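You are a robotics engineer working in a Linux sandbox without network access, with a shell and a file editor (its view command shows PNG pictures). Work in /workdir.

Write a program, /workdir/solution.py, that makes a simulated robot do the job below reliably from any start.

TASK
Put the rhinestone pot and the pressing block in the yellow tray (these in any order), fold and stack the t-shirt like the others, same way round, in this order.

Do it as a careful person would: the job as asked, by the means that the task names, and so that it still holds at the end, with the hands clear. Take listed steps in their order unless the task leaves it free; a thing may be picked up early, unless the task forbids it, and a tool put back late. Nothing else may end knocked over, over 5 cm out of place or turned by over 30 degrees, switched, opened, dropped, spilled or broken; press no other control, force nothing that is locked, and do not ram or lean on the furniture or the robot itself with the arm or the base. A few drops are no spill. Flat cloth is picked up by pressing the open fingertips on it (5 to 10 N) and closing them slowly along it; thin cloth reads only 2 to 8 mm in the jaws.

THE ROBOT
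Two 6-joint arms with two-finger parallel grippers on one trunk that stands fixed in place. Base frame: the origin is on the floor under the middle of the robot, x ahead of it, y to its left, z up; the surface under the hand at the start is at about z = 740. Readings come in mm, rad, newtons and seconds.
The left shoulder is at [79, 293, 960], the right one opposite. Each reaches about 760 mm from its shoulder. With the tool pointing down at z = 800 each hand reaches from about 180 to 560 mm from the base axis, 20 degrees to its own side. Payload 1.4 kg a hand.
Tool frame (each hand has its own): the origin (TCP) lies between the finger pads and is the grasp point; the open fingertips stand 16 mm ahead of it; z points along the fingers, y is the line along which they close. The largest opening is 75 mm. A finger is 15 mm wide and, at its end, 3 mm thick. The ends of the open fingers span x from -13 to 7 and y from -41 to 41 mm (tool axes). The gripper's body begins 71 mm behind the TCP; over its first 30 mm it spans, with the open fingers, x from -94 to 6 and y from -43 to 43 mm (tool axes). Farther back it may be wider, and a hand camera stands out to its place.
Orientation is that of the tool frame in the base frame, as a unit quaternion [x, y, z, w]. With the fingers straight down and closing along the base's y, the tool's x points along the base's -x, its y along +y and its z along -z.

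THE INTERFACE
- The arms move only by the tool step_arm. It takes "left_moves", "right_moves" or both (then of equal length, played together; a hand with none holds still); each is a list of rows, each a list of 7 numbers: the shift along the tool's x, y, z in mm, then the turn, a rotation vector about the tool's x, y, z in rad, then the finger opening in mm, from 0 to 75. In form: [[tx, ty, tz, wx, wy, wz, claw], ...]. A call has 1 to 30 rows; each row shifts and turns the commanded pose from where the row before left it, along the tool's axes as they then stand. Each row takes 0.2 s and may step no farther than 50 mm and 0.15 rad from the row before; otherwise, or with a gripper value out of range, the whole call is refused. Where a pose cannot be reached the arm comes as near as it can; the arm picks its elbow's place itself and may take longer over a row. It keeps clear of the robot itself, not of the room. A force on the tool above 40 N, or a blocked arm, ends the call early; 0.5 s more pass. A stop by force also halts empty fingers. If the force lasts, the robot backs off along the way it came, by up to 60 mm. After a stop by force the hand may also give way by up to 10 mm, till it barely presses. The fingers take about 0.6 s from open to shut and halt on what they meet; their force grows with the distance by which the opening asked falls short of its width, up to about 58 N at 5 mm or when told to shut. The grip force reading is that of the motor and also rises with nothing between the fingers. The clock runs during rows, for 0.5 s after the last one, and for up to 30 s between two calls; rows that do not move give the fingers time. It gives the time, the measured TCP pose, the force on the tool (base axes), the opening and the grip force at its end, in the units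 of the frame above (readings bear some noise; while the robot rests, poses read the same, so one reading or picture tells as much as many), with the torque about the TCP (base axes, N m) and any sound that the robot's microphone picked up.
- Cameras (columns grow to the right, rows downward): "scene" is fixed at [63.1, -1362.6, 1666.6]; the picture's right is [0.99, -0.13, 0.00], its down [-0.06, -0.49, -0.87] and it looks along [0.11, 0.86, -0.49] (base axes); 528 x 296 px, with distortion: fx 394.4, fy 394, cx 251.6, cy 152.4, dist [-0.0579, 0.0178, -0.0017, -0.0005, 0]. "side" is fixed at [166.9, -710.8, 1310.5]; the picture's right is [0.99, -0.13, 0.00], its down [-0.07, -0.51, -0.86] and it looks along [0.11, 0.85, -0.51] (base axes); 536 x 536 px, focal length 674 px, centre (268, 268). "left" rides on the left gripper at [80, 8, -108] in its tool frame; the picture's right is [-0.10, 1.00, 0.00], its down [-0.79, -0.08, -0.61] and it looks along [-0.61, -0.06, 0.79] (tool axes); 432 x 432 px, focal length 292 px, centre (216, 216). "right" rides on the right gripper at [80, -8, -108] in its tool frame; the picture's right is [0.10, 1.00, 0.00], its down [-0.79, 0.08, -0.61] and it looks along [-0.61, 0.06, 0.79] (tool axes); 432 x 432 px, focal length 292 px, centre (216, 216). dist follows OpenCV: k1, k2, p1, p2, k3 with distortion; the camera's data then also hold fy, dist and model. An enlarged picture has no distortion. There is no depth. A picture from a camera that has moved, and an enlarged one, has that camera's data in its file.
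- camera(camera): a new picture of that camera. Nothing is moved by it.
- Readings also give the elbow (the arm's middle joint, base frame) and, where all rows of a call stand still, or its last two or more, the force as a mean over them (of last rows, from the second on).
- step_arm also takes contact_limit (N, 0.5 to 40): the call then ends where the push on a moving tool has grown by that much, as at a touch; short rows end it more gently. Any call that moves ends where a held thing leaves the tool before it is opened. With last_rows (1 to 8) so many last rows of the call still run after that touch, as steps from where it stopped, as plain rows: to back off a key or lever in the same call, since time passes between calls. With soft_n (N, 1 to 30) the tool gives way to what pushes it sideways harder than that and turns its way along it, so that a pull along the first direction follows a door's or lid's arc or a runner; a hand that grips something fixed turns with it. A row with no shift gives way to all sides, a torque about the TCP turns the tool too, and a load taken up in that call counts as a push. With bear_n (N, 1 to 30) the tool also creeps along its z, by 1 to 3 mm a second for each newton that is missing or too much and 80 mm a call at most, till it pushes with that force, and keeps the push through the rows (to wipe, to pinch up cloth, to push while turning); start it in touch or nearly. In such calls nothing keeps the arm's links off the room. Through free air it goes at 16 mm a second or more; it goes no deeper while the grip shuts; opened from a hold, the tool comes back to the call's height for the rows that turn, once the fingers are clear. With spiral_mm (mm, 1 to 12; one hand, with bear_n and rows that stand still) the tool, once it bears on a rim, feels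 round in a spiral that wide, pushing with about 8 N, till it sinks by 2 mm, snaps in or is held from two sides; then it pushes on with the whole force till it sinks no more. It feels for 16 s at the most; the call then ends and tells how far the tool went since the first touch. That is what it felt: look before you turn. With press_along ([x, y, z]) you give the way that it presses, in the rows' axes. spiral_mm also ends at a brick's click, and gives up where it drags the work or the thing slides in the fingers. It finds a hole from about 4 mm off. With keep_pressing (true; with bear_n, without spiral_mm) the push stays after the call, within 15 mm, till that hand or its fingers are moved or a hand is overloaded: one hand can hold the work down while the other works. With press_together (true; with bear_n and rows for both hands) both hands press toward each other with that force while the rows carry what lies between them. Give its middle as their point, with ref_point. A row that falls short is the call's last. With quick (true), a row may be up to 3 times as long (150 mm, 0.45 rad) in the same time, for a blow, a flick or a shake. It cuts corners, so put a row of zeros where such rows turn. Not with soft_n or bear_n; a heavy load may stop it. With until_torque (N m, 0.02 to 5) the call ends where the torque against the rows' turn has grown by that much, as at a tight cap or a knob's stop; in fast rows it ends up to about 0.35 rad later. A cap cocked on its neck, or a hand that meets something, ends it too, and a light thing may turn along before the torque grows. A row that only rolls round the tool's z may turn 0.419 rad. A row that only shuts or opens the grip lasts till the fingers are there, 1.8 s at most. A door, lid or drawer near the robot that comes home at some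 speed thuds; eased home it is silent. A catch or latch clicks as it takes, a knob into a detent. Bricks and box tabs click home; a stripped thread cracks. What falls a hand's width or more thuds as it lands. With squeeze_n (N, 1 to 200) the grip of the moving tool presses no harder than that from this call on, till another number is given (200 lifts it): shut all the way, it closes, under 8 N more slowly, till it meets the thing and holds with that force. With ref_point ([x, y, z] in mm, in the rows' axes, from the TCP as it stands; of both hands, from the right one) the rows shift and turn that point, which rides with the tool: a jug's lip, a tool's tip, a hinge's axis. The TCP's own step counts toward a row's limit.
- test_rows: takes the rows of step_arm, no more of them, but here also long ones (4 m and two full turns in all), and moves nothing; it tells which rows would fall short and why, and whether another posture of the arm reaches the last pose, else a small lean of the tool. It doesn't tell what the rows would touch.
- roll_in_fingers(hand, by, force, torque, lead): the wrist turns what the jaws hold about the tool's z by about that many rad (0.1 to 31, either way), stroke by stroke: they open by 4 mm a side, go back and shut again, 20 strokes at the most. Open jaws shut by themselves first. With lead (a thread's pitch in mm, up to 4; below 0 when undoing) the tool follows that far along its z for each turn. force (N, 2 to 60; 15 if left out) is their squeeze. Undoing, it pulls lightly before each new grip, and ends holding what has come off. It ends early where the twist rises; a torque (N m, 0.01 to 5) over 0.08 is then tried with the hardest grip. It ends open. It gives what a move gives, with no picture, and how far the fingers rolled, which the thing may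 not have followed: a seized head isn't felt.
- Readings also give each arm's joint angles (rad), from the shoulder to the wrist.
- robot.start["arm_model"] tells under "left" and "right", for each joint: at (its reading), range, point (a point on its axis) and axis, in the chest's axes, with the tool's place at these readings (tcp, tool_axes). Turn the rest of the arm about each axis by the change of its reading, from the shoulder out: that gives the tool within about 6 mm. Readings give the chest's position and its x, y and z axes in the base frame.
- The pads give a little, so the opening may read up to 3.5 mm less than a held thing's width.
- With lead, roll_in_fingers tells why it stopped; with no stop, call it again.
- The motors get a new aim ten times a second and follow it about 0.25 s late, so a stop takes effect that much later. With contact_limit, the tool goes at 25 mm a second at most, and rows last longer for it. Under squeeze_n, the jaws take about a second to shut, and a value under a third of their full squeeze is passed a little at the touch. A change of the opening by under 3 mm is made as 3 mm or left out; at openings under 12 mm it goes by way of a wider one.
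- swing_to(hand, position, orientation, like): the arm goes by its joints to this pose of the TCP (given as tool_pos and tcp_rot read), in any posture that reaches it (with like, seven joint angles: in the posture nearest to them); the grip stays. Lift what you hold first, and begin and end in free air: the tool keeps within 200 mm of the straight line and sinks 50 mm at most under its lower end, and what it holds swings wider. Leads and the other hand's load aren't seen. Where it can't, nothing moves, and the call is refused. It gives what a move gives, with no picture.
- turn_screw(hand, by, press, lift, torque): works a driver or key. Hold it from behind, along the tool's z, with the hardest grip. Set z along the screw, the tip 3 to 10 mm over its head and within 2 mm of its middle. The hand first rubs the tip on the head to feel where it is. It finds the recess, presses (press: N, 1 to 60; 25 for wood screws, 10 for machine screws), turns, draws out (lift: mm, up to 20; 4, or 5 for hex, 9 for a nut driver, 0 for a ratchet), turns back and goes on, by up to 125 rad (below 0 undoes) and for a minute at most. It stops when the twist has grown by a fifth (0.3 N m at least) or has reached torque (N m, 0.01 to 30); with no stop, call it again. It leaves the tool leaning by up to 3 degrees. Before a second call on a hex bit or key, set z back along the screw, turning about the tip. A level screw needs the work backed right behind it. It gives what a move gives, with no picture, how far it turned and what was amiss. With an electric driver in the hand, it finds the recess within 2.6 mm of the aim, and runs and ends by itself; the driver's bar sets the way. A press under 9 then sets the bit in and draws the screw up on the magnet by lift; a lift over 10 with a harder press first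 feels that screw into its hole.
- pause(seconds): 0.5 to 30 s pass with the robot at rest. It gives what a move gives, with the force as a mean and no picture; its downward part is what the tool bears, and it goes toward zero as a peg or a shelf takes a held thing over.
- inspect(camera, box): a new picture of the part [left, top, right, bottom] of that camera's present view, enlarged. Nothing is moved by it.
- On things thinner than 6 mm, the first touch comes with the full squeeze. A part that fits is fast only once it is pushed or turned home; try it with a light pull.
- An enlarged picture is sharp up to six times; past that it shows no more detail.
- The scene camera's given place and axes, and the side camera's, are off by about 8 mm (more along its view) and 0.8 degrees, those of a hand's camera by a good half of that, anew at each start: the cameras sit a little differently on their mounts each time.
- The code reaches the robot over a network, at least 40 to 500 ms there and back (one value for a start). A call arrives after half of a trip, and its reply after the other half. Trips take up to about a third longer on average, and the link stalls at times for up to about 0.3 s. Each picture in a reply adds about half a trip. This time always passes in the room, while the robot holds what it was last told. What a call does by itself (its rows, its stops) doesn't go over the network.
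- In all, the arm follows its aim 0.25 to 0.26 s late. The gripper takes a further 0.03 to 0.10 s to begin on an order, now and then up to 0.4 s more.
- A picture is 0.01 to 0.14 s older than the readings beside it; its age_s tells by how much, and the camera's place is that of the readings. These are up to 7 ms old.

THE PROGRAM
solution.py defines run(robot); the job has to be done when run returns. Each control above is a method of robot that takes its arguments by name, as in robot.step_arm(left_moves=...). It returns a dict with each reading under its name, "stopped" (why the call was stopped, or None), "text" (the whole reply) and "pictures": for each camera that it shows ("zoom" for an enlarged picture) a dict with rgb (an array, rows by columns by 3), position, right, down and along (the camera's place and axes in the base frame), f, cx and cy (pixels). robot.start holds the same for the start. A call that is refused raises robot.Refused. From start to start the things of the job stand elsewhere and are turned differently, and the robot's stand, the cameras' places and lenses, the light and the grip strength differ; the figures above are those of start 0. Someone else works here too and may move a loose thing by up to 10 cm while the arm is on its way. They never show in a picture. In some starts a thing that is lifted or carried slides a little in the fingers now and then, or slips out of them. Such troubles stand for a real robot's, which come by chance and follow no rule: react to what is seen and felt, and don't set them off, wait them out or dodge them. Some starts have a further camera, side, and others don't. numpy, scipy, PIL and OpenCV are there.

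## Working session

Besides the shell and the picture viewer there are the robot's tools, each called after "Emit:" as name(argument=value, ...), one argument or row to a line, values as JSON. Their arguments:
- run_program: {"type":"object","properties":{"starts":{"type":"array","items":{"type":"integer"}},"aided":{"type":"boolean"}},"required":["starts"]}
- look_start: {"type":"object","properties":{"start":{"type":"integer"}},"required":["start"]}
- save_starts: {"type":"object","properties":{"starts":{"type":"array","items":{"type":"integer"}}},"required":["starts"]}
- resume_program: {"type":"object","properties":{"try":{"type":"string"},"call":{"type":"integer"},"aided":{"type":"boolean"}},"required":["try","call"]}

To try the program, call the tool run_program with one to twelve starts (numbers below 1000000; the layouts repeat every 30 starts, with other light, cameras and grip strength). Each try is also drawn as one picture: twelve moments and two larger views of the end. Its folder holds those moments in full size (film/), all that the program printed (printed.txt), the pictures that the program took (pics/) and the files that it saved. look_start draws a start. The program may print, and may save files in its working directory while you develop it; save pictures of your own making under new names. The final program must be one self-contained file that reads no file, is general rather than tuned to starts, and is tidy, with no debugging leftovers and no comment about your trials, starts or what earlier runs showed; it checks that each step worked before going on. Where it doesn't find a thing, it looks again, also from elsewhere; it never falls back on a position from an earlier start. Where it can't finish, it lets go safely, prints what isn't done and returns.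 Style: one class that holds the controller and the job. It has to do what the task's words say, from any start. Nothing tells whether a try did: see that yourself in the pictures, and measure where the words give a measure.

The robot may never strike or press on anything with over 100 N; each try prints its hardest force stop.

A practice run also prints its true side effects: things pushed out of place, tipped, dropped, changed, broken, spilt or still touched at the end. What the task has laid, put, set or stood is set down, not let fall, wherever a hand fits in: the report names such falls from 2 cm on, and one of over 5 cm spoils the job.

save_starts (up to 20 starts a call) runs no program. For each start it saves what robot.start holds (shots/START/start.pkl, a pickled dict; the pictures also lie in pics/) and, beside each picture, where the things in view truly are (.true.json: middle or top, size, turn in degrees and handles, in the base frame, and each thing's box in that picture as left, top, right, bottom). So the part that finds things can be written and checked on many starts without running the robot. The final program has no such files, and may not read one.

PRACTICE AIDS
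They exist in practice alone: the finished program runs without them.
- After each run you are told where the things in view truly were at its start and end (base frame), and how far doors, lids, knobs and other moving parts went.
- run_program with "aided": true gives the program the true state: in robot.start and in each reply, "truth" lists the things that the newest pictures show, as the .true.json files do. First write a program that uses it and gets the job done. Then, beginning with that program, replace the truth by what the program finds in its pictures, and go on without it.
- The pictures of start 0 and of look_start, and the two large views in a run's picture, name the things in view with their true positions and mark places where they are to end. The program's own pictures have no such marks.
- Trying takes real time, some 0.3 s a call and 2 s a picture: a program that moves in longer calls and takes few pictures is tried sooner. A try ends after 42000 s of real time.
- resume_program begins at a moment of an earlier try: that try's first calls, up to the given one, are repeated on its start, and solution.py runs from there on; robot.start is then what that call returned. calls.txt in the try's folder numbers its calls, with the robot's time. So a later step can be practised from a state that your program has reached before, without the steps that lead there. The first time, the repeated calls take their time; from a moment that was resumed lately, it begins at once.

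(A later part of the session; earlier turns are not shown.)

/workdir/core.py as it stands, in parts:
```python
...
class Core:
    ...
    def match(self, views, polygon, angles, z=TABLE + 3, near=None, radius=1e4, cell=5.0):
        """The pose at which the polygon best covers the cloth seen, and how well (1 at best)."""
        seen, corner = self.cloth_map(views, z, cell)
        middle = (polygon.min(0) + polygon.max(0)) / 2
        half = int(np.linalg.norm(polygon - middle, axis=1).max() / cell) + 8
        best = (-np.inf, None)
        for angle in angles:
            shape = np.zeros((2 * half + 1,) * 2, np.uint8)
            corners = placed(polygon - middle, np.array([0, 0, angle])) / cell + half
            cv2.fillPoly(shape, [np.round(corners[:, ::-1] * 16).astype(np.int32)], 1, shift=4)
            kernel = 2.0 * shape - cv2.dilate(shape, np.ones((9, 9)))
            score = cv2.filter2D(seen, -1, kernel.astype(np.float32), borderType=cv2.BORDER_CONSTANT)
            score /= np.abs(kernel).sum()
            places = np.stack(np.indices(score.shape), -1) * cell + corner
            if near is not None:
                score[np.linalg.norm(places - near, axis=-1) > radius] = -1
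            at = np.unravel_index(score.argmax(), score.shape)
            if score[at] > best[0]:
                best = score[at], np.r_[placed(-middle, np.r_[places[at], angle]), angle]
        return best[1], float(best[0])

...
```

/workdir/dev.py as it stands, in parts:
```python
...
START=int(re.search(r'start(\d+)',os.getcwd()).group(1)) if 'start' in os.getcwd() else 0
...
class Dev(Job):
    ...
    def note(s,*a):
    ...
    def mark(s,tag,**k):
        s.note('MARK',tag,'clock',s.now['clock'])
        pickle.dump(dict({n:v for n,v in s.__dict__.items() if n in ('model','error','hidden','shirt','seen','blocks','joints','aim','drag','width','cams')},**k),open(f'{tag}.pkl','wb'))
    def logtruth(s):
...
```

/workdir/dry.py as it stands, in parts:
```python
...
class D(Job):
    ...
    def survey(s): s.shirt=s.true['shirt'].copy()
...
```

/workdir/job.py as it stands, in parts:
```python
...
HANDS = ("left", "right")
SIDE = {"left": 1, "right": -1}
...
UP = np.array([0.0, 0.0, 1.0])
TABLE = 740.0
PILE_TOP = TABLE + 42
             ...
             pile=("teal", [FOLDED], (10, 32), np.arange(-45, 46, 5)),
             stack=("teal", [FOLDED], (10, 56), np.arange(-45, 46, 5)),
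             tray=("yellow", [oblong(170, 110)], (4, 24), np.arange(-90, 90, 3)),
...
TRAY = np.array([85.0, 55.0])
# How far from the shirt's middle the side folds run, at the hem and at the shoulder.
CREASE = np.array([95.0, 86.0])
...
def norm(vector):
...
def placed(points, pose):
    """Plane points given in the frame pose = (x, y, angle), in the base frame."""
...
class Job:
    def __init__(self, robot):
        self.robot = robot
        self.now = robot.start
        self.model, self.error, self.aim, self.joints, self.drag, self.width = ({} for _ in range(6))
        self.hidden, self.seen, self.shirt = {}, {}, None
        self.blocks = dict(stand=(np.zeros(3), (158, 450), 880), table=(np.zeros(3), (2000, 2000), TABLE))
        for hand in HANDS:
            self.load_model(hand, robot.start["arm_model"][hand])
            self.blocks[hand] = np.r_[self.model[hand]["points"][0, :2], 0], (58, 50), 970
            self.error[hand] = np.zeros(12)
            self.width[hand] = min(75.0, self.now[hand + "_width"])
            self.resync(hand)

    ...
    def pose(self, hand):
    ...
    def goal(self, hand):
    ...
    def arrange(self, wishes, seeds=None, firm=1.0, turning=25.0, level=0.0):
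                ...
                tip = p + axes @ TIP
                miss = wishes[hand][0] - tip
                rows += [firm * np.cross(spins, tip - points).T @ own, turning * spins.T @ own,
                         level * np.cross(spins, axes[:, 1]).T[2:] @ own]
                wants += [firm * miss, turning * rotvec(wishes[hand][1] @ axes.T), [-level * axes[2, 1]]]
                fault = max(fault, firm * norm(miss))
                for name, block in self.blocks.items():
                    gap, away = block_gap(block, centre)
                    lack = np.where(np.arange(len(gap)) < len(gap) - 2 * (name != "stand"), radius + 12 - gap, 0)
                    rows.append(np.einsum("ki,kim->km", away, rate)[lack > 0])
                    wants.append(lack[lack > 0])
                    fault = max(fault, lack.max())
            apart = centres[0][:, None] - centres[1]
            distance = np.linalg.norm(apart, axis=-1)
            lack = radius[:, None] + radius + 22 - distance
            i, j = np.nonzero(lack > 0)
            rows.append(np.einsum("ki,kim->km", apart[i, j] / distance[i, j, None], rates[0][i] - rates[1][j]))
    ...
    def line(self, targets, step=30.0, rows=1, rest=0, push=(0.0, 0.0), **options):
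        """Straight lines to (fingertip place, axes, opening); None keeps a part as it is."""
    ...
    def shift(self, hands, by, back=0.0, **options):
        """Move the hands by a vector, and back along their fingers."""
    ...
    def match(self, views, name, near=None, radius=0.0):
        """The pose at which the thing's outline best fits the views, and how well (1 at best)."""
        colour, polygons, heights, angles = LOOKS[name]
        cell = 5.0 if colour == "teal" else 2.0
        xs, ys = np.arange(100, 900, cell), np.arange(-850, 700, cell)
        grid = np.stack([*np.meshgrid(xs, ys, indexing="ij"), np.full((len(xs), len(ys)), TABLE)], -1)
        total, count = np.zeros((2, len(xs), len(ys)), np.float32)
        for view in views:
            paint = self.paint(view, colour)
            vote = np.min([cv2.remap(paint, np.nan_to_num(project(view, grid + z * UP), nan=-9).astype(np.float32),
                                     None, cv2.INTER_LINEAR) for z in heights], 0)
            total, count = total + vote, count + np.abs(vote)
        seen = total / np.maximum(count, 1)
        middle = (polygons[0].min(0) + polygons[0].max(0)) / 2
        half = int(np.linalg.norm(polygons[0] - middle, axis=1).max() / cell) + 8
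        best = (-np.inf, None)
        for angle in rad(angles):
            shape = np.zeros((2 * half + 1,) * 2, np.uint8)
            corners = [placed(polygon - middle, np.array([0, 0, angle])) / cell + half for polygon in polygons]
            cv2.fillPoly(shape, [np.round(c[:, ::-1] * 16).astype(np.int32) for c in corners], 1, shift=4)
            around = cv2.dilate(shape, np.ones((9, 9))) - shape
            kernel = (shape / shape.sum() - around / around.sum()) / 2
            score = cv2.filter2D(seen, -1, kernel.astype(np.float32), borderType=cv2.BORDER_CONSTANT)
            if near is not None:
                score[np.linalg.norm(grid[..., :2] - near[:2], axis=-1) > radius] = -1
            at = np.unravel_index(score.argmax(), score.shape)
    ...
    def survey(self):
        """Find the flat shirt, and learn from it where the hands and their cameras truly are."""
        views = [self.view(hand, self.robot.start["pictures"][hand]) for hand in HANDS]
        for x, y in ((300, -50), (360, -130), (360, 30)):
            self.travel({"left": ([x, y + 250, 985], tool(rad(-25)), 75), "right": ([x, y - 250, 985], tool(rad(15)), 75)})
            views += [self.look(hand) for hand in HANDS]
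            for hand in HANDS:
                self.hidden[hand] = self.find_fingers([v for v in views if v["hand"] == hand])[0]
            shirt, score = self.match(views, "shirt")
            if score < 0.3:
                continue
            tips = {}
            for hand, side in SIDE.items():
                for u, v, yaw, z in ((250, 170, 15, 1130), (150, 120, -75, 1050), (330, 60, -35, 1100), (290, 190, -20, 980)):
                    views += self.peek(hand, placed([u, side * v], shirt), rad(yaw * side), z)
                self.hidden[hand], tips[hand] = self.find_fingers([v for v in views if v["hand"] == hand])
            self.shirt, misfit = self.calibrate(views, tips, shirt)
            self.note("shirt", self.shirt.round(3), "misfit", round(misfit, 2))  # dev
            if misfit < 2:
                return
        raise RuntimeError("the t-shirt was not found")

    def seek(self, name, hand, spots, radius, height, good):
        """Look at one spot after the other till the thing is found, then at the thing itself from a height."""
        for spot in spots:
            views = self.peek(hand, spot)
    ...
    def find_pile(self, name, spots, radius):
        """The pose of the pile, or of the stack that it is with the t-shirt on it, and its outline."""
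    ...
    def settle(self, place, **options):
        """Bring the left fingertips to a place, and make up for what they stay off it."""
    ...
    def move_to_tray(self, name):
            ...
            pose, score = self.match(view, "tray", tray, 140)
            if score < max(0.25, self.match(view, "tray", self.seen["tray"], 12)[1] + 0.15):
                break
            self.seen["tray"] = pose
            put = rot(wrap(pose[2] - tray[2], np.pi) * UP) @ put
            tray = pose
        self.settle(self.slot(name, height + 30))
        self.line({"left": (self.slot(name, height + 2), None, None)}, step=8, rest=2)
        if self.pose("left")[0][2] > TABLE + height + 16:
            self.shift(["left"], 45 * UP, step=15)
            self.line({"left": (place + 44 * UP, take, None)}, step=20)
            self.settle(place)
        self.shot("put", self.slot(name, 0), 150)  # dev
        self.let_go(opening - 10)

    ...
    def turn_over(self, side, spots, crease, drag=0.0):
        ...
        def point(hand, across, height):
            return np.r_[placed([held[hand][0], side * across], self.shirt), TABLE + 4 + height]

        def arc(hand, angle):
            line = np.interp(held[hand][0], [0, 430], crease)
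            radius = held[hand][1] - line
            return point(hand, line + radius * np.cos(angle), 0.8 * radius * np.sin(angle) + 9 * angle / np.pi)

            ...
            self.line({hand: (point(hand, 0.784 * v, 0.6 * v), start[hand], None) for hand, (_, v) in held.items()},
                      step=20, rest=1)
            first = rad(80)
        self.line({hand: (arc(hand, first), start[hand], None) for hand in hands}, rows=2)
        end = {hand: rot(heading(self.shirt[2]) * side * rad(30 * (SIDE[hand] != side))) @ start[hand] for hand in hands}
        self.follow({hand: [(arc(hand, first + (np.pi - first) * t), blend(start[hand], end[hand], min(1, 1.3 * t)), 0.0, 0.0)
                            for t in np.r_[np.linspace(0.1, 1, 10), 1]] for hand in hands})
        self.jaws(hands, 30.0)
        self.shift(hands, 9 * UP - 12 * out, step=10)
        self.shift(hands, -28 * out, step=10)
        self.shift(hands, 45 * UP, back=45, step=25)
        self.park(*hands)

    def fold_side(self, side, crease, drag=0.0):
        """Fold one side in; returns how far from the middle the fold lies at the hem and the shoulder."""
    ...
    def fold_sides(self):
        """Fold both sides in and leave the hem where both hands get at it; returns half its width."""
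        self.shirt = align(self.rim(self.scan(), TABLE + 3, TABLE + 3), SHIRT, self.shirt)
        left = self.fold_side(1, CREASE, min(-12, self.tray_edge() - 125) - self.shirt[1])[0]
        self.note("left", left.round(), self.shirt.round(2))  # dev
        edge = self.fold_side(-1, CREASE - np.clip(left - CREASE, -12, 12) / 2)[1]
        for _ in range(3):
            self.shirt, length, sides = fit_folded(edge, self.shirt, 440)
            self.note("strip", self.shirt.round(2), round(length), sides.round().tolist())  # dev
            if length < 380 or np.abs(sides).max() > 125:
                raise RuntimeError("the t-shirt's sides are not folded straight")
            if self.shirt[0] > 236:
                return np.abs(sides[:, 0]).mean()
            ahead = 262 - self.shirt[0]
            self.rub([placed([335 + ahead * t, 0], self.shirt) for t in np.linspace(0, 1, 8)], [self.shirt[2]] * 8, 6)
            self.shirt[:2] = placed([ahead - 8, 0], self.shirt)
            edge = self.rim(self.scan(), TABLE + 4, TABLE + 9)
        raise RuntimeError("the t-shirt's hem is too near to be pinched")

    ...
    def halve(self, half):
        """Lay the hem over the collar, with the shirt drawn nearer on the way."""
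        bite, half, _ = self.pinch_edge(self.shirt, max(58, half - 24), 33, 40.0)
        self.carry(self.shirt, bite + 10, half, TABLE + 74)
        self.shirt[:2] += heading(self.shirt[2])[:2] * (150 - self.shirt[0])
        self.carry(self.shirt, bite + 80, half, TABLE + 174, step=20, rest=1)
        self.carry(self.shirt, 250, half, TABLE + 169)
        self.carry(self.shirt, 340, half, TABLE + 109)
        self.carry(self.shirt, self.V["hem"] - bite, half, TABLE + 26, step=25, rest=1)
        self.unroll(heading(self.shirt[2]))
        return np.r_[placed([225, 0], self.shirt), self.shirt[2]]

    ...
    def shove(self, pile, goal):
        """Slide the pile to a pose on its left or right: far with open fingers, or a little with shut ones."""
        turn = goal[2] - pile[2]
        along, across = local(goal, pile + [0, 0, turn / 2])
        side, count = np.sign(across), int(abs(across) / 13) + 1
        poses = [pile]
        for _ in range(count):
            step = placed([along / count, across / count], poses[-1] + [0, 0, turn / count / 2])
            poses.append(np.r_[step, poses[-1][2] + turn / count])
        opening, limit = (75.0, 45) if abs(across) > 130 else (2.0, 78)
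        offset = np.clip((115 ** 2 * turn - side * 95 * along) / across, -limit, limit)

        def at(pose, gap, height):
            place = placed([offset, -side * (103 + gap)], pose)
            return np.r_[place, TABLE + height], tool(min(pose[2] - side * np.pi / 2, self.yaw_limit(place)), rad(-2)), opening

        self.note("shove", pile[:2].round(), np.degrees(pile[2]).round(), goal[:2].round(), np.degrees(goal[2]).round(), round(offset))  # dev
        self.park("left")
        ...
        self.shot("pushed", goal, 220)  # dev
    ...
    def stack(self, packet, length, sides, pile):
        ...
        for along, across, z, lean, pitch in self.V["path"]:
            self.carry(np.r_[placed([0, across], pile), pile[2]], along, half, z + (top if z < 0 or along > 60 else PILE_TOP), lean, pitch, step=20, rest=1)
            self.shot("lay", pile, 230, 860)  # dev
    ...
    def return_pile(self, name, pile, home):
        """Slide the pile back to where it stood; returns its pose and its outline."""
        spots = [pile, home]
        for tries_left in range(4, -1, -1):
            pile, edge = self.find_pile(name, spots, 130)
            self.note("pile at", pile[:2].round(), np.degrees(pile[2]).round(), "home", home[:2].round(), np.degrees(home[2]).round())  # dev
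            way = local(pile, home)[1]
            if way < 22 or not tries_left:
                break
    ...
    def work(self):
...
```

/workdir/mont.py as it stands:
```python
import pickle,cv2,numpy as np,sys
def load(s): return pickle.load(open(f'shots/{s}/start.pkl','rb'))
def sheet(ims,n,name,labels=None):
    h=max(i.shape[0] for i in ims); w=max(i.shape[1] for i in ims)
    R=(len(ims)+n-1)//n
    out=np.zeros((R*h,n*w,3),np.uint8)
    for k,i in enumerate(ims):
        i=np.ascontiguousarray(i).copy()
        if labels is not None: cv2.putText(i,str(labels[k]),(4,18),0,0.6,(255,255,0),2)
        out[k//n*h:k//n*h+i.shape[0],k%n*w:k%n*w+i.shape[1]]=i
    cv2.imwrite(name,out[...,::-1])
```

View /workdir/v.png

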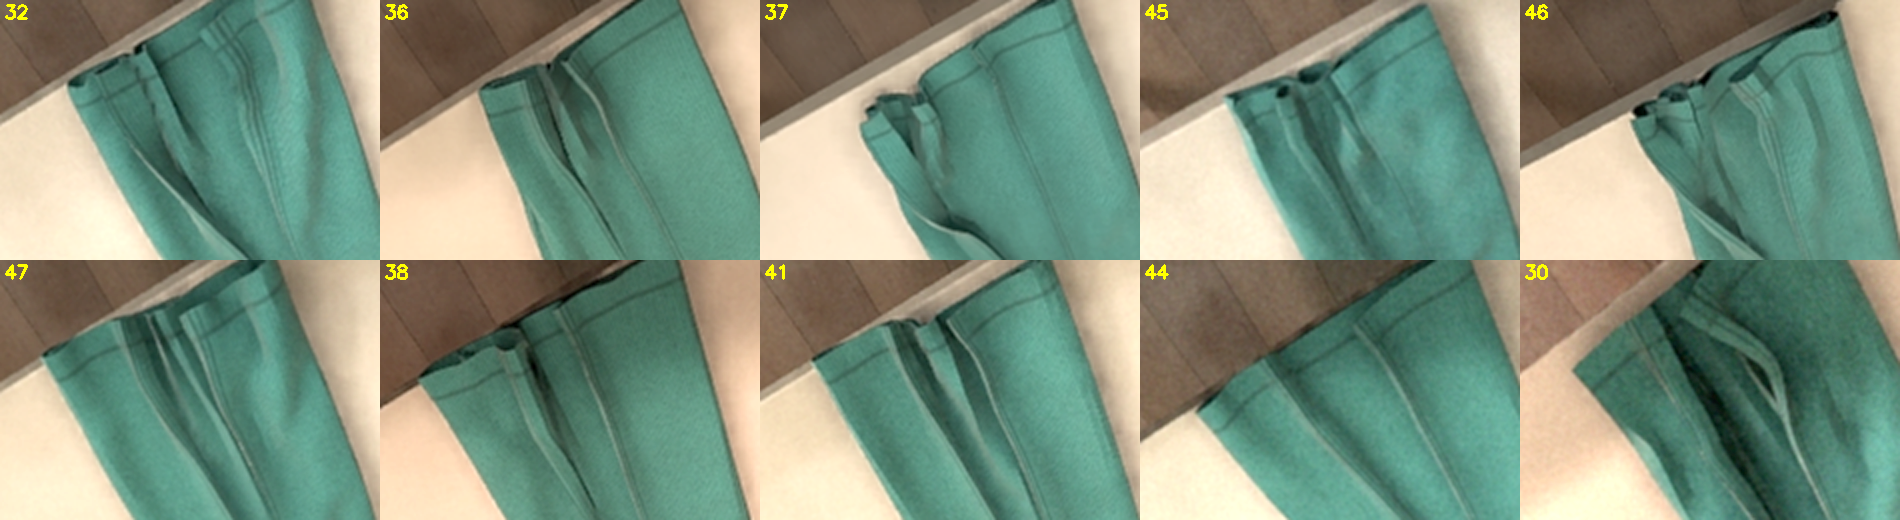

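```bash
cd /workdir && for s in 36 45 46 32 47 44 41 38; do echo == $s; awk '/held \{.left/{f=1} f' runs/019_start$s/log.txt | grep -E "turn_over l" | sed 's/^\[[0-9]*s c[0-9.]*\] turn_over//' | cut -c1-100 | head -5;  awk '/held \{.left/{f=1} f' runs/019_start$s/log.txt | grep -E "turn_over r" | sed 's/^\[[0-9]*s c[0-9.]*\] turn_over//' | cut -c1-100 | sed -n 2p; grep -B4 "held {'left" runs/019_start$s/log.txt | grep "pinch l" | head -1| sed 's/^\[[0-9]*s c[0-9.]*\]//'; done
```

```text
== 36
 l p[ 315 -150  751] err[ -5   1 -10] ypr[1 7 1] F[ 1.8 -3.3  0.5] w4.6 g13.9
 l p[316 -82 755] err[-2 -2  2] ypr[  1   8 -31] F[-0.2 -1.2  0.9] w4.6 g13.5
 l p[316 -86 758] err[-2 -7  5] ypr[  1   8 -32] F[-0.4 -0   2.6] w30.4 g0.0
 l p[314 -72 760] err[-4 -5 -2] ypr[  1   7 -31] F[ 1.3 -1.2 -0.8] w30.4 g0.1
 l p[314 -40 758] err[-3 -1 -4] ypr[  2   8 -30] F[ 0.6 -1.3 -0.3] w30.4 g0.0
 r p[606  29 761] err[ 3 -0  8] ypr[ 3 33  9] F[-0.1  0   1 ] w2.0 g18.0
 pinch l p[ 317 -156  748] err[-3 -1  4] ypr[1 7 1] F[-0.1  0.3  7.4] w4.6 g15.0
== 45
 l p[ 331 -153  751] err[-2  3 -9] ypr[ 2 11  1] F[ 1.2 -3.1  0.4] w2.8 g53.2
 l p[326 -86 753] err[-4 -0  0] ypr[  2  14 -30] F[-0.5 -0.1  1.2] w2.8 g53.1
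 l p[327 -88 754] err[-2 -2  1] ypr[  2  14 -31] F[-0.1 -0.2  1.3] w29.7 g0.0
 l p[326 -73 757] err[-3  1 -5] ypr[  2  14 -30] F[ 0.6 -1  -0.6] w29.7 g0.1
 l p[323 -44 755] err[-5  2 -7] ypr[  2  14 -30] F[ 0.1 -0.8 -0.3] w29.7 g0.1
 r p[613  28 765] err[ 4  1 12] ypr[ 4 35  9] F[-0.1 -0.4  0.7] w1.4 g53.0
 pinch l p[ 332 -160  747] err[-0  1  3] ypr[ 2 11  0] F[-0.5  1.2  7.7] w2.8 g52.5
== 46
 l p[ 334 -150  750] err[-2  3 -9] ypr[ 3 11  1] F[ 0.3 -2.2  0.7] w3.6 g7.1
 l p[331 -90 754] err[-1 -0  1] ypr[  3  15 -31] F[-0.7 -0.4  0.6] w3.6 g6.6
 l p[332 -92 756] err[-0 -3  3] ypr[  2  16 -31] F[-0.1  0.2  1.9] w30.4 g0.0
 l p[330 -79 758] err[-2 -2 -4] ypr[  3  16 -31] F[ 0.8 -1.4 -0.6] w30.4 g0.1
 l p[328 -49 758] err[-1  0 -4] ypr[  3  16 -30] F[-0.5 -0.9  0.5] w30.4 g0.0
 r p[613  29 761] err[ 2 -1  8] ypr[ 6 35  9] F[-0.5 -0.9  1.8] w2.0 g53.1
 pinch l p[ 336 -159  746] err[1 1 2] ypr[ 3 12  1] F[ 0.5 -0.1  7.9] w3.6 g8.0
== 32
 l p[ 318 -141  749] err[ -2   5 -10] ypr[5 5 1] F[ 1.1 -3.4 -1.2] w4.4 g11.5
 l p[311 -81 751] err[-3  1 -2] ypr[  5   8 -30] F[-1   0   0.6] w4.4 g10.8
 l p[312 -86 754] err[-2 -3  1] ypr[  5   8 -31] F[-0.4  0.1  2.1] w30.1 g0.1
 l p[311 -72 757] err[-2 -1 -5] ypr[  5   8 -30] F[ 1.3 -1.9 -0.5] w30.1 g0.0
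 l p[308 -43 758] err[-3 -0 -4] ypr[  6   9 -31] F[ 0.5 -1.2  0.6] w30.1 g0.1
 r p[592  42 761] err[ 2 -2  8] ypr[ 6 32  9] F[-2  -0.7  1.5] w1.6 g56.1
 pinch l p[ 319 -152  745] err[1 1 2] ypr[6 5 1] F[ 1  -0.2  7.9] w4.6 g12.3
== 47
 l p[ 323 -133  749] err[ -2   5 -11] ypr[2 2 2] F[ 2  -2.5 -0.4] w3.4 g8.8
 l p[320 -67 747] err[-2  3 -6] ypr[  3   5 -31] F[ 0.9 -0.9  0.7] w3.4 g8.8
 l p[323 -73 754] err[ 1 -4  1] ypr[  3   6 -33] F[ 0  -1.4  0.5] w30.4 g0.1
 l p[318 -57 756] err[-3  1 -6] ypr[  3   6 -32] F[ 0.7 -1.3  0.2] w30.4 g0.1
 l p[317 -27 757] err[-3  3 -5] ypr[  4   8 -32] F[ 1  -1.9 -0.8] w30.4 g0.0
 r p[598  49 764] err[-0  1 11] ypr[ 5 33 12] F[-1.8 -1.7  0.5] w2.3 g12.1
 pinch l p[ 319 -143  744] err[-0  2  1] ypr[2 3 1] F[-1.4  2.6  5.5] w3.4 g9.0
== 44
 l p[ 272 -131  753] err[-4  2 -7] ypr[-3 -3  1] F[ 2.7 -3  -0.3] w3.8 g5.7
 l p[278 -65 754] err[-1  2  1] ypr[ -3  -5 -29] F[-1  -0.8  1.2] w3.8 g5.5
 l p[278 -66 755] err[-1  1  2] ypr[ -3  -5 -30] F[-0.2  0.1  1.3] w29.8 g0.2
 l p[278 -55 760] err[-2  1 -2] ypr[ -3  -5 -30] F[ 0.6 -0.8 -1 ] w29.8 g0.0
 l p[277 -24 757] err[-3  3 -5] ypr[ -2  -5 -29] F[ 0.8 -1.3 -0.7] w29.8 g0.0
 r p[572  30 763] err[ 2  0 10] ypr[-2 25  9] F[ 0  -0.7  0.5] w1.9 g51.0
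 pinch l p[ 273 -135  748] err[-4  4  5] ypr[-3 -3  1] F[-0.6  2   8.7] w4.2 g7.7
== 41
 l p[ 316 -139  753] err[-5  5 -8] ypr[1 3 2] F[ 1.4 -2.6 -0.5] w4.1 g11.3
 l p[318 -74 754] err[-2 -0  1] ypr[  1   4 -30] F[ 0.8 -0.4  0.2] w4.1 g10.6
 l p[319 -75 755] err[-1 -2  2] ypr[  1   4 -31] F[-0.2  0.2  0.9] w30.0 g0.0
 l p[314 -61 756] err[-6  0 -6] ypr[  2   4 -31] F[ 1.4 -0.9 -0.9] w30.0 g0.0
 l p[314 -32 756] err[-6  1 -6] ypr[  2   5 -31] F[ 1.6 -1.4 -1.3] w30.0 g0.1
 r p[610  37 765] err[ 4  2 12] ypr[ 3 34 10] F[0.6 0.7 1.1] w2.2 g51.1
 pinch l p[ 319 -148  745] err[-1 -0  3] ypr[1 4 1] F[-0.5  1.1  6.9] w4.4 g11.5
== 38
 l p[ 267 -129  753] err[-3  1 -7] ypr[-2 -5  1] F[ 2.1 -2.6  0.6] w2.8 g55.6
 l p[272 -63 756] err[-1  0  3] ypr[ -2  -6 -30] F[ 0.1 -0.9  1.3] w2.8 g54.4
 l p[272 -64 756] err[-1 -0  3] ypr[ -2  -6 -30] F[-0.4 -0.4  1.6] w29.8 g0.1
 l p[270 -52 758] err[-3 -0 -4] ypr[ -2  -7 -30] F[ 1.2 -1.4 -1.1] w29.8 g0.0
 l p[273 -24 758] err[-1 -0 -4] ypr[ -2  -6 -29] F[ 0.6 -1.9 -0.4] w29.8 g0.0
 r p[568  27 764] err[ 4  1 11] ypr[-1 24  9] F[0.1 0  1.4] w2.4 g10.5
 pinch l p[ 268 -134  746] err[-4  2  4] ypr[-2 -5  1] F[-0.9  2.4  8.1] w4.2 g5.3
```

```bash
cd /workdir && cat > c5.py <<'E'
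import glob,sys,re
run=int(sys.argv[1])
for d in sorted(glob.glob(f'runs/{run:03d}_*'),key=lambda d:int(d.split('start')[1])):
    out=[]; want=True; L=open(d+'/log.txt').read().split('\n'); last=None; seen=None
    for l in L:
        l=l.strip()
        if l.startswith('TRUTH pile'):
            P=eval(l[10:]); last=' '.join('%d,%d,%d'%(*p,a) for p,a in P)
        if l.startswith('shove'):
            n=re.findall(r'-?\d+\.?\d*',l); n=[int(float(x)) for x in n]
            out.append(f'T[{last}] seen{n[0]},{n[1]},{n[2]} >{n[3]},{n[4]},{n[5]} o{n[6]}')
        if l.startswith('pile at'): seen=[int(float(x)) for x in re.findall(r'-?\d+\.?\d*',l)][:3]
        if 'TROUBLE' in l: out.append('TROUBLE')
    print(d.split('start')[1],' | '.join(out),f'| T[{last}] seen',seen)
E
python c5.py 19; grep -B3 -A3 "TROUBLE.*force" runs/019_start37/log.txt | cut -c1-200
```

```text
30 T[419,-584,28 431,-589,25] seen422,-589,29 >381,-247,9 o-34 | T[356,-255,11 367,-250,10] seen357,-260,12 >400,-487,-5 o5 | T[397,-483,-8 406,-491,-8] seen401,-490,-8 >422,-589,29 o-78 | T[419,-557,46 423,-553,44] seen422,-560,45 >422,-589,29 o78 | T[428,-592,29 437,-590,28] seen [432, -592, 28]
32 T[494,-527,-7 503,-542,-10] seen487,-528,-6 >410,-204,9 o30 | T[426,-207,12 438,-201,10] seen421,-211,13 >487,-528,-6 o-1 | T[490,-520,-7 500,-528,-9] seen [491, -528, -7]
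33 TROUBLE | TROUBLE | TROUBLE | T[None] seen None
36 T[470,-454,24 483,-458,21] seen472,-457,25 >410,-210,9 o-19 | T[402,-220,12 414,-215,10] seen439,-216,10 >472,-457,25 o2 | T[421,-468,11 434,-460,10] seen [454, -463, 8]
37 TROUBLE | T[474,-576,22 487,-578,19] seen477,-588,20 >410,-253,9 o-13 | TROUBLE | T[400,-281,13 413,-279,11] seen403,-285,13 >403,-253,10 o-41 | T[405,-248,7 418,-248,5] seen411,-260,6 >462,-511,1 o-8 | T[454,-497,0 465,-498,0] seen456,-510,-1 >477,-588,20 o-68 | T[481,-560,35 488,-557,34] seen [478, -597, -55]
38 T[534,-466,24 547,-470,22] seen529,-483,24 >410,-209,9 o1 | T[409,-202,14 422,-199,11] seen408,-215,13 >508,-426,17 o-21 | T[506,-412,17 518,-407,15] seen532,-415,15 >529,-483,24 o5 | T[504,-478,19 516,-472,18] seen [506, -488, 17]
41 T[478,-443,7 492,-445,4] seen477,-441,8 >410,-216,9 o14 | T[409,-223,12 421,-217,9] seen409,-212,13 >477,-441,8 o-6 | T[472,-445,7 483,-437,5] seen [477, -434, 8]
44 T[446,-502,18 459,-502,16] seen469,-507,19 >410,-216,9 o-12 | T[372,-224,10 383,-218,10] seen368,-124,16 >469,-507,19 o3 | T[454,-517,16 464,-511,15] seen463,-486,-38 >469,-507,19 o-78 | T[454,-517,16 464,-511,15] seen [463, -486, -38]
45 T[508,-500,-2 518,-510,-4] seen505,-503,-1 >418,-200,9 o27 | T[419,-208,12 432,-203,10] seen429,-213,11 >505,-503,-1 o-6 | T[490,-499,-2 502,-502,-3] seen [497, -506, -4]
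46 T[519,-469,-6 528,-484,-9] seen522,-480,-6 >461,-220,9 o33 | T[455,-219,14 468,-214,11] seen469,-234,13 >522,-480,-6 o3 | T[513,-466,-6 524,-473,-8] seen [524, -485, -8]
47 T[441,-447,1 452,-454,-1] seen438,-449,3 >410,-214,9 o8 | T[407,-219,12 420,-214,10] seen408,-226,13 >438,-449,3 o10 | T[441,-446,1 453,-446,-1] seen [448, -452, 1]
50 T[373,-548,21 386,-550,18] seen363,-556,22 >346,-258,9 o-31 | T[337,-258,12 349,-253,11] seen334,-268,12 >347,-471,-2 o18 | T[356,-462,-3 367,-467,-4] seen349,-474,-3 >363,-556,22 o-70 | T[378,-522,38 385,-519,36] seen [372, -529, 36]
[1837s c355.2] shove r p[ 508 -719  874] err[-3 -1  5] ypr[-69  25 -24] F[-2.6  1.8 -0.3] w74.9 g0.2
[1839s c357.9] shove r p[ 508 -718  755] err[-2  0  8] ypr[-65  14 -27] F[-2   2.1  2.5] w74.9 g0.1
[1840s c359.8] shove r p[ 508 -704  756] err[  8 -15   9] ypr[-67  13 -25] F[ 3.6 -3.9  0.3] w74.9 g0.0
   TROUBLE ['stops so far: 1, the hardest at 40 N', 'stopped in row 12 (right hand): the force on the tool passed its limit at 40 N (the readings are from after the stop); the commanded pose is now th
[1845s c363.8] shove r p[ 470 -591  757] err[  57 -234   10] ypr[-75   2  -2] F[ 1.6 -1.6 -0.8] w74.9 g0.0
[1852s c368.5] shove r p[ 415 -391  748] err[-3 -3 -6] ypr[-81  -1   2] F[ 2.1 -0.9  0 ] w74.9 g0.0
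[1854s c370.2] shove r p[ 426 -395  876] err[ 8 -1 -4] ypr[-81   1   2] F[-0.5  0.5  0.5] w74.9 g0.1
```

```bash
cd /workdir && python - <<'E'
s=open('job.py').read()
def rep(a,b,n=1):
    global s
    assert s.count(a)==n,(a,s.count(a)); s=s.replace(a,b)
rep('''# How far from the shirt's middle the side folds run''','''# The table stands in a corner: how far the walls are behind and to the left of the flat shirt's hem.
CORNER = np.array([575.0, 605.0])
# How far from the shirt's middle the side folds run''')
rep('''            if misfit < 2:
                return
''','''            if misfit < 2:
                x, y = self.shirt[:2] + CORNER
                self.blocks["back wall"] = np.array([x + 500, y, 0]), (500, 3000), 3000
                self.blocks["side wall"] = np.array([x, y + 500, 0]), (3000, 500), 3000
                self.corner = np.array([x, y])
                return
''')
rep('''self.hidden, self.seen, self.shirt = {}, {}, None''','''self.hidden, self.seen, self.shirt, self.corner = {}, {}, None, np.array([900.0, 700.0])''')
rep('''        xs, ys = np.arange(100, 900, cell), np.arange(-850, 700, cell)
''','''        xs, ys = np.arange(100, self.corner[0], cell), np.arange(-850, self.corner[1], cell)
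        angles = rad(angles) + (near[2] if name == "stack" else 0)
''')
rep("        for angle in rad(angles):\n            shape","        for angle in angles:\n            shape")
rep("(10, 56), np.arange(-45, 46, 5))","(10, 56), np.arange(-30, 31, 5))")
rep('''        if self.pose("left")[0][2] > TABLE + height + 16:
            self.shift(["left"], 45 * UP, step=15)
            self.line({"left": (place + 44 * UP, take, None)}, step=20)
            self.settle(place)
''','''        if self.pose("left")[0][2] > TABLE + height + 16:
            self.shift(["left"], 45 * UP, step=15)
            self.line({"left": (place + 44 * UP, take, None)}, step=20)
            self.settle(place)
        self.seen[name] = np.r_[self.pose("left")[0][:2], tray[2]]
''')
rep("(name != \"stand\"), radius","(name == \"table\" or name in HANDS), radius")
rep("0.8 * radius * np.sin(angle) + 9","(0.75 * radius + 13) * np.sin(angle) + 9")
rep("placed([held[hand][0], side * across]","placed([held[hand][0] + 5, side * across]")
rep('''        self.shift(hands, 9 * UP - 12 * out, step=10)
''','''        self.line({hand: (self.goal(hand)[0] + (9 if SIDE[hand] == side else self.V["sweep"]) * UP - 12 * out, start[hand], None) for hand in hands}, step=10)
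''')
rep("max(58, half - 24)","max(54, half - 28)")
rep("115 ** 2 * turn","82 ** 2 * turn")
rep("self.fold_side(1, CREASE,","self.fold_side(1, self.V['crease'],")
rep("CREASE - np.clip(left - CREASE, -12, 12) / 2","self.V['crease'] - np.clip(left - self.V['crease'], -12, 12) / 2")
rep('''        spots = [pile, home]
        for tries_left in range(4, -1, -1):
            pile, edge = self.find_pile(name, spots, 130)
''','''        spots = [pile, home]
        for tries_left in range(4, -1, -1):
            seen, edge = self.find_pile(name, spots, 130)
            if tries_left < 4 or name == "pile" or norm(seen[:2] - pile[:2]) > 45:
                pile = seen
''')
rep("z + (top if z < 0 or along > 60 else PILE_TOP)","z + (top if along > 50 else PILE_TOP)")
open('job.py','w').write(s)
s=open('dev.py').read()
rep("'width','cams')","'width','cams','corner')")
open('dev.py','w').write(s)
E
cat > t.py <<'E'
F=(50,15); M=(40,22); N=(36,26)
STARTS=[62,66,67,71,72,75,76,78,85,89,63,86]
P0=[(110,10,20,F,0),(100,10,-20,F,0),(70,10,-45,F,5),(-10,5,130,F,15),(-72,0,55,M,30),(-94,0,20,N,30)]
P1=[(130,10,20,F,0),(125,10,-58,F,0),(60,10,-64,F,5),(-10,5,125,F,15),(-72,0,55,M,30),(-94,0,20,N,30)]
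def run(robot):
    k=STARTS.index(START)
    Dev.V=dict(inset=22,bite=42,hem=426,sweep=(5,9,13)[k%3],crease=np.array([(95.,88.)[k//6],88.]),path=(P0,P1)[k%2])
    d=Dev(robot); d.note({a:b for a,b in Dev.V.items() if a!='path'},'P',k%2)
    try: d.work()
    except Exception: d.note(traceback.format_exc()); print('CRASH')
E
cat dry.py
```

```text
import sys,pickle,json,glob,numpy as np,time
from job import *
from mont import load
np.set_printoptions(suppress=True,linewidth=200)
PILES=pickle.load(open('piles.pkl','rb'))
def ypr(R):
    z=R[:,2]; return np.degrees([np.arctan2(-R[0,1],R[1,1]),np.arctan2(z[0],-z[2]),np.arctan2(z[1],-z[2])]).round().astype(int)
class Rob:
    Refused=KeyError
    def __init__(s,n): s.start=load(n)
def edges(poly,pose):
    p,n=outline_points(poly); return np.c_[placed(p,pose),placed(n,pose*[0,0,1])]
class D(Job):
    V=dict(hem=432,bite=46,pitch=10); verbose=False
    def __init__(s,n):
        super().__init__(Rob(n)); T={}
        for f in glob.glob(f'shots/{n}/pics/*.true.json'):
            for t in json.load(open(f))['things']:
                if 'centre' in t: T[t['name']]=t
        c=T['teal t-shirt']['centre']; s.true=dict(shirt=np.array([c[0]-231,c[1],0.]))
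        for k,name,d in (('tray','yellow tray',(275,338)),('pot','rhinestone pot',(100,400)),('block','pressing block',(100,260))):
            t=T.get(name); s.true[k]=np.r_[t['centre'][:2],wrap(rad(t['yaw']+90*(k=='tray')),np.pi)] if t else np.r_[s.true['shirt'][:2]+d,0]
        p=PILES.get(n,(460,-500,0)); s.true['pile']=np.r_[p[:2],rad(p[2])]; s.poly=SHIRT; s.cur=None; s.n=n
    def who(s):
        import inspect
        return [f.function for f in inspect.stack(0)[2:8] if f.function not in('follow','line','travel','send','shift','jaws','note','carry')][0]
    def note(s,*a):
        if s.verbose or a[0].startswith('FAULT') or (a[0]=='grip cost' and a[1]>3): print(s.n,s.who(),*a)
    def shot(s,*a): pass
    def mosaic(s,*a): pass
    def mark(s,*a,**k): pass
    def survey(s): s.shirt=s.true['shirt'].copy()
    def look(s,h): return h
    def match(s,v,name,near=None,radius=0): return s.true['pile' if name=='stack' else name].copy(),0.9*bool(v)
    def carries(s,n): return True
    def holds(s,h): return True
    def move_to_tray(s,name):
        super().move_to_tray(name); s.true[name]=np.r_[s.slot(name,0)[:2],s.true['tray'][2]]
    def rim(s,v,lo,hi):
        if hi>TABLE+25: return edges(FOLDED,s.true['pile'])
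        if lo>PILE_TOP: return edges(FOLDED,s.true['pile'])
        if s.cur is not None: return edges(mirrored([(0,90),(212,90)]),s.cur)
        return edges(s.poly,s.shirt)
    def turn_over(s,side,*a):
        super().turn_over(side,*a); s.poly=np.c_[s.poly[:,0],np.clip(s.poly[:,1],-90 if side<0 else -999,90)]
        if side<0: s.poly=mirrored([(0,84),(440,90)]); s.shirt[0]-=18
    def halve(s,h): s.cur=super().halve(h); return s.cur
    def spin(s,*a): s.cur=super().spin(*a); return s.cur
    def shove(s,*a):
        s.true['pile']=super().shove(*a); print(s.n,'pile',a[0][:2].round(),np.degrees(a[0][2]).round(),'->',s.true['pile'][:2].round(),np.degrees(s.true['pile'][2]).round()) 
        return s.true['pile']
    def unroll(s,w):
        print(s.n,'release',[(s.pose(h)[0].round().tolist(),ypr(s.pose(h)[1]).tolist()) for h in HANDS]); super().unroll(w)
    def send(s,tracks,**k):
        for h,t in tracks.items():
            jump=np.abs(np.diff([s.joints[h]]+[x[0] for x in t],axis=0)).max()
            if jump>0.35: print(s.n,s.who(),'JUMP',h,round(jump,2))
            s.joints[h]=t[-1][0]; s.width[h]=t[-1][1]
            q=np.zeros(7); q[JOINTS]=t[-1][0]; s.now=dict(s.now); s.now[h+'_joint angles']=q
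            if s.verbose: print('  ',s.who(),h,s.pose(h)[0].round(),ypr(s.pose(h)[1]))
        return True
if __name__=='__main__':
    D.verbose='-v' in sys.argv
    for n in [int(a) for a in sys.argv[1:] if a!='-v']: D(n).work()
```

```bash
cd /workdir && python - <<'E'
s=open('dry.py').read()
s=s.replace("V=dict(hem=432,bite=46,pitch=10)","F=(50,15); V=dict(inset=22,bite=42,hem=426,sweep=9,crease=np.array([92.,88.]),path=[(130,10,20,F,0),(125,10,-58,F,0),(60,10,-64,F,5),(-10,5,125,F,15),(-72,0,55,(40,22),30),(-94,0,20,(36,26),30)])")
s=s.replace("    def survey(s): s.shirt=s.true['shirt'].copy()","""    def survey(s):
        s.shirt=s.true['shirt'].copy(); x,y=s.shirt[:2]+CORNER
        s.blocks["back wall"] = np.array([x + 500, y, 0]), (500, 3000), 3000
        s.blocks["side wall"] = np.array([x, y + 500, 0]), (3000, 500), 3000""")
s=s.replace("print(s.n,'pile',","s.verbose and print(s.n,'pile',").replace("        print(s.n,'release'","        s.verbose and print(s.n,'release'")
open('dry.py','w').write(s)
E
(python dry.py $(seq 0 14) > /tmp/d1 2>&1 & python dry.py $(seq 15 29) > /tmp/d2 2>&1; wait); cat /tmp/d1 /tmp/d2 | cut -c1-130 | awk '{k=$1" "$2" "$3; if(k!=p) print; p=k}' | head -60
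```

```text
2 shove JUMP right 0.43
16 shove JUMP right 0.43
21 shove JUMP right 0.43
```

```bash
cd /workdir && cat job.py dev.py t.py > solution.py && python -c "import solution"
```

```text
(no output)
```

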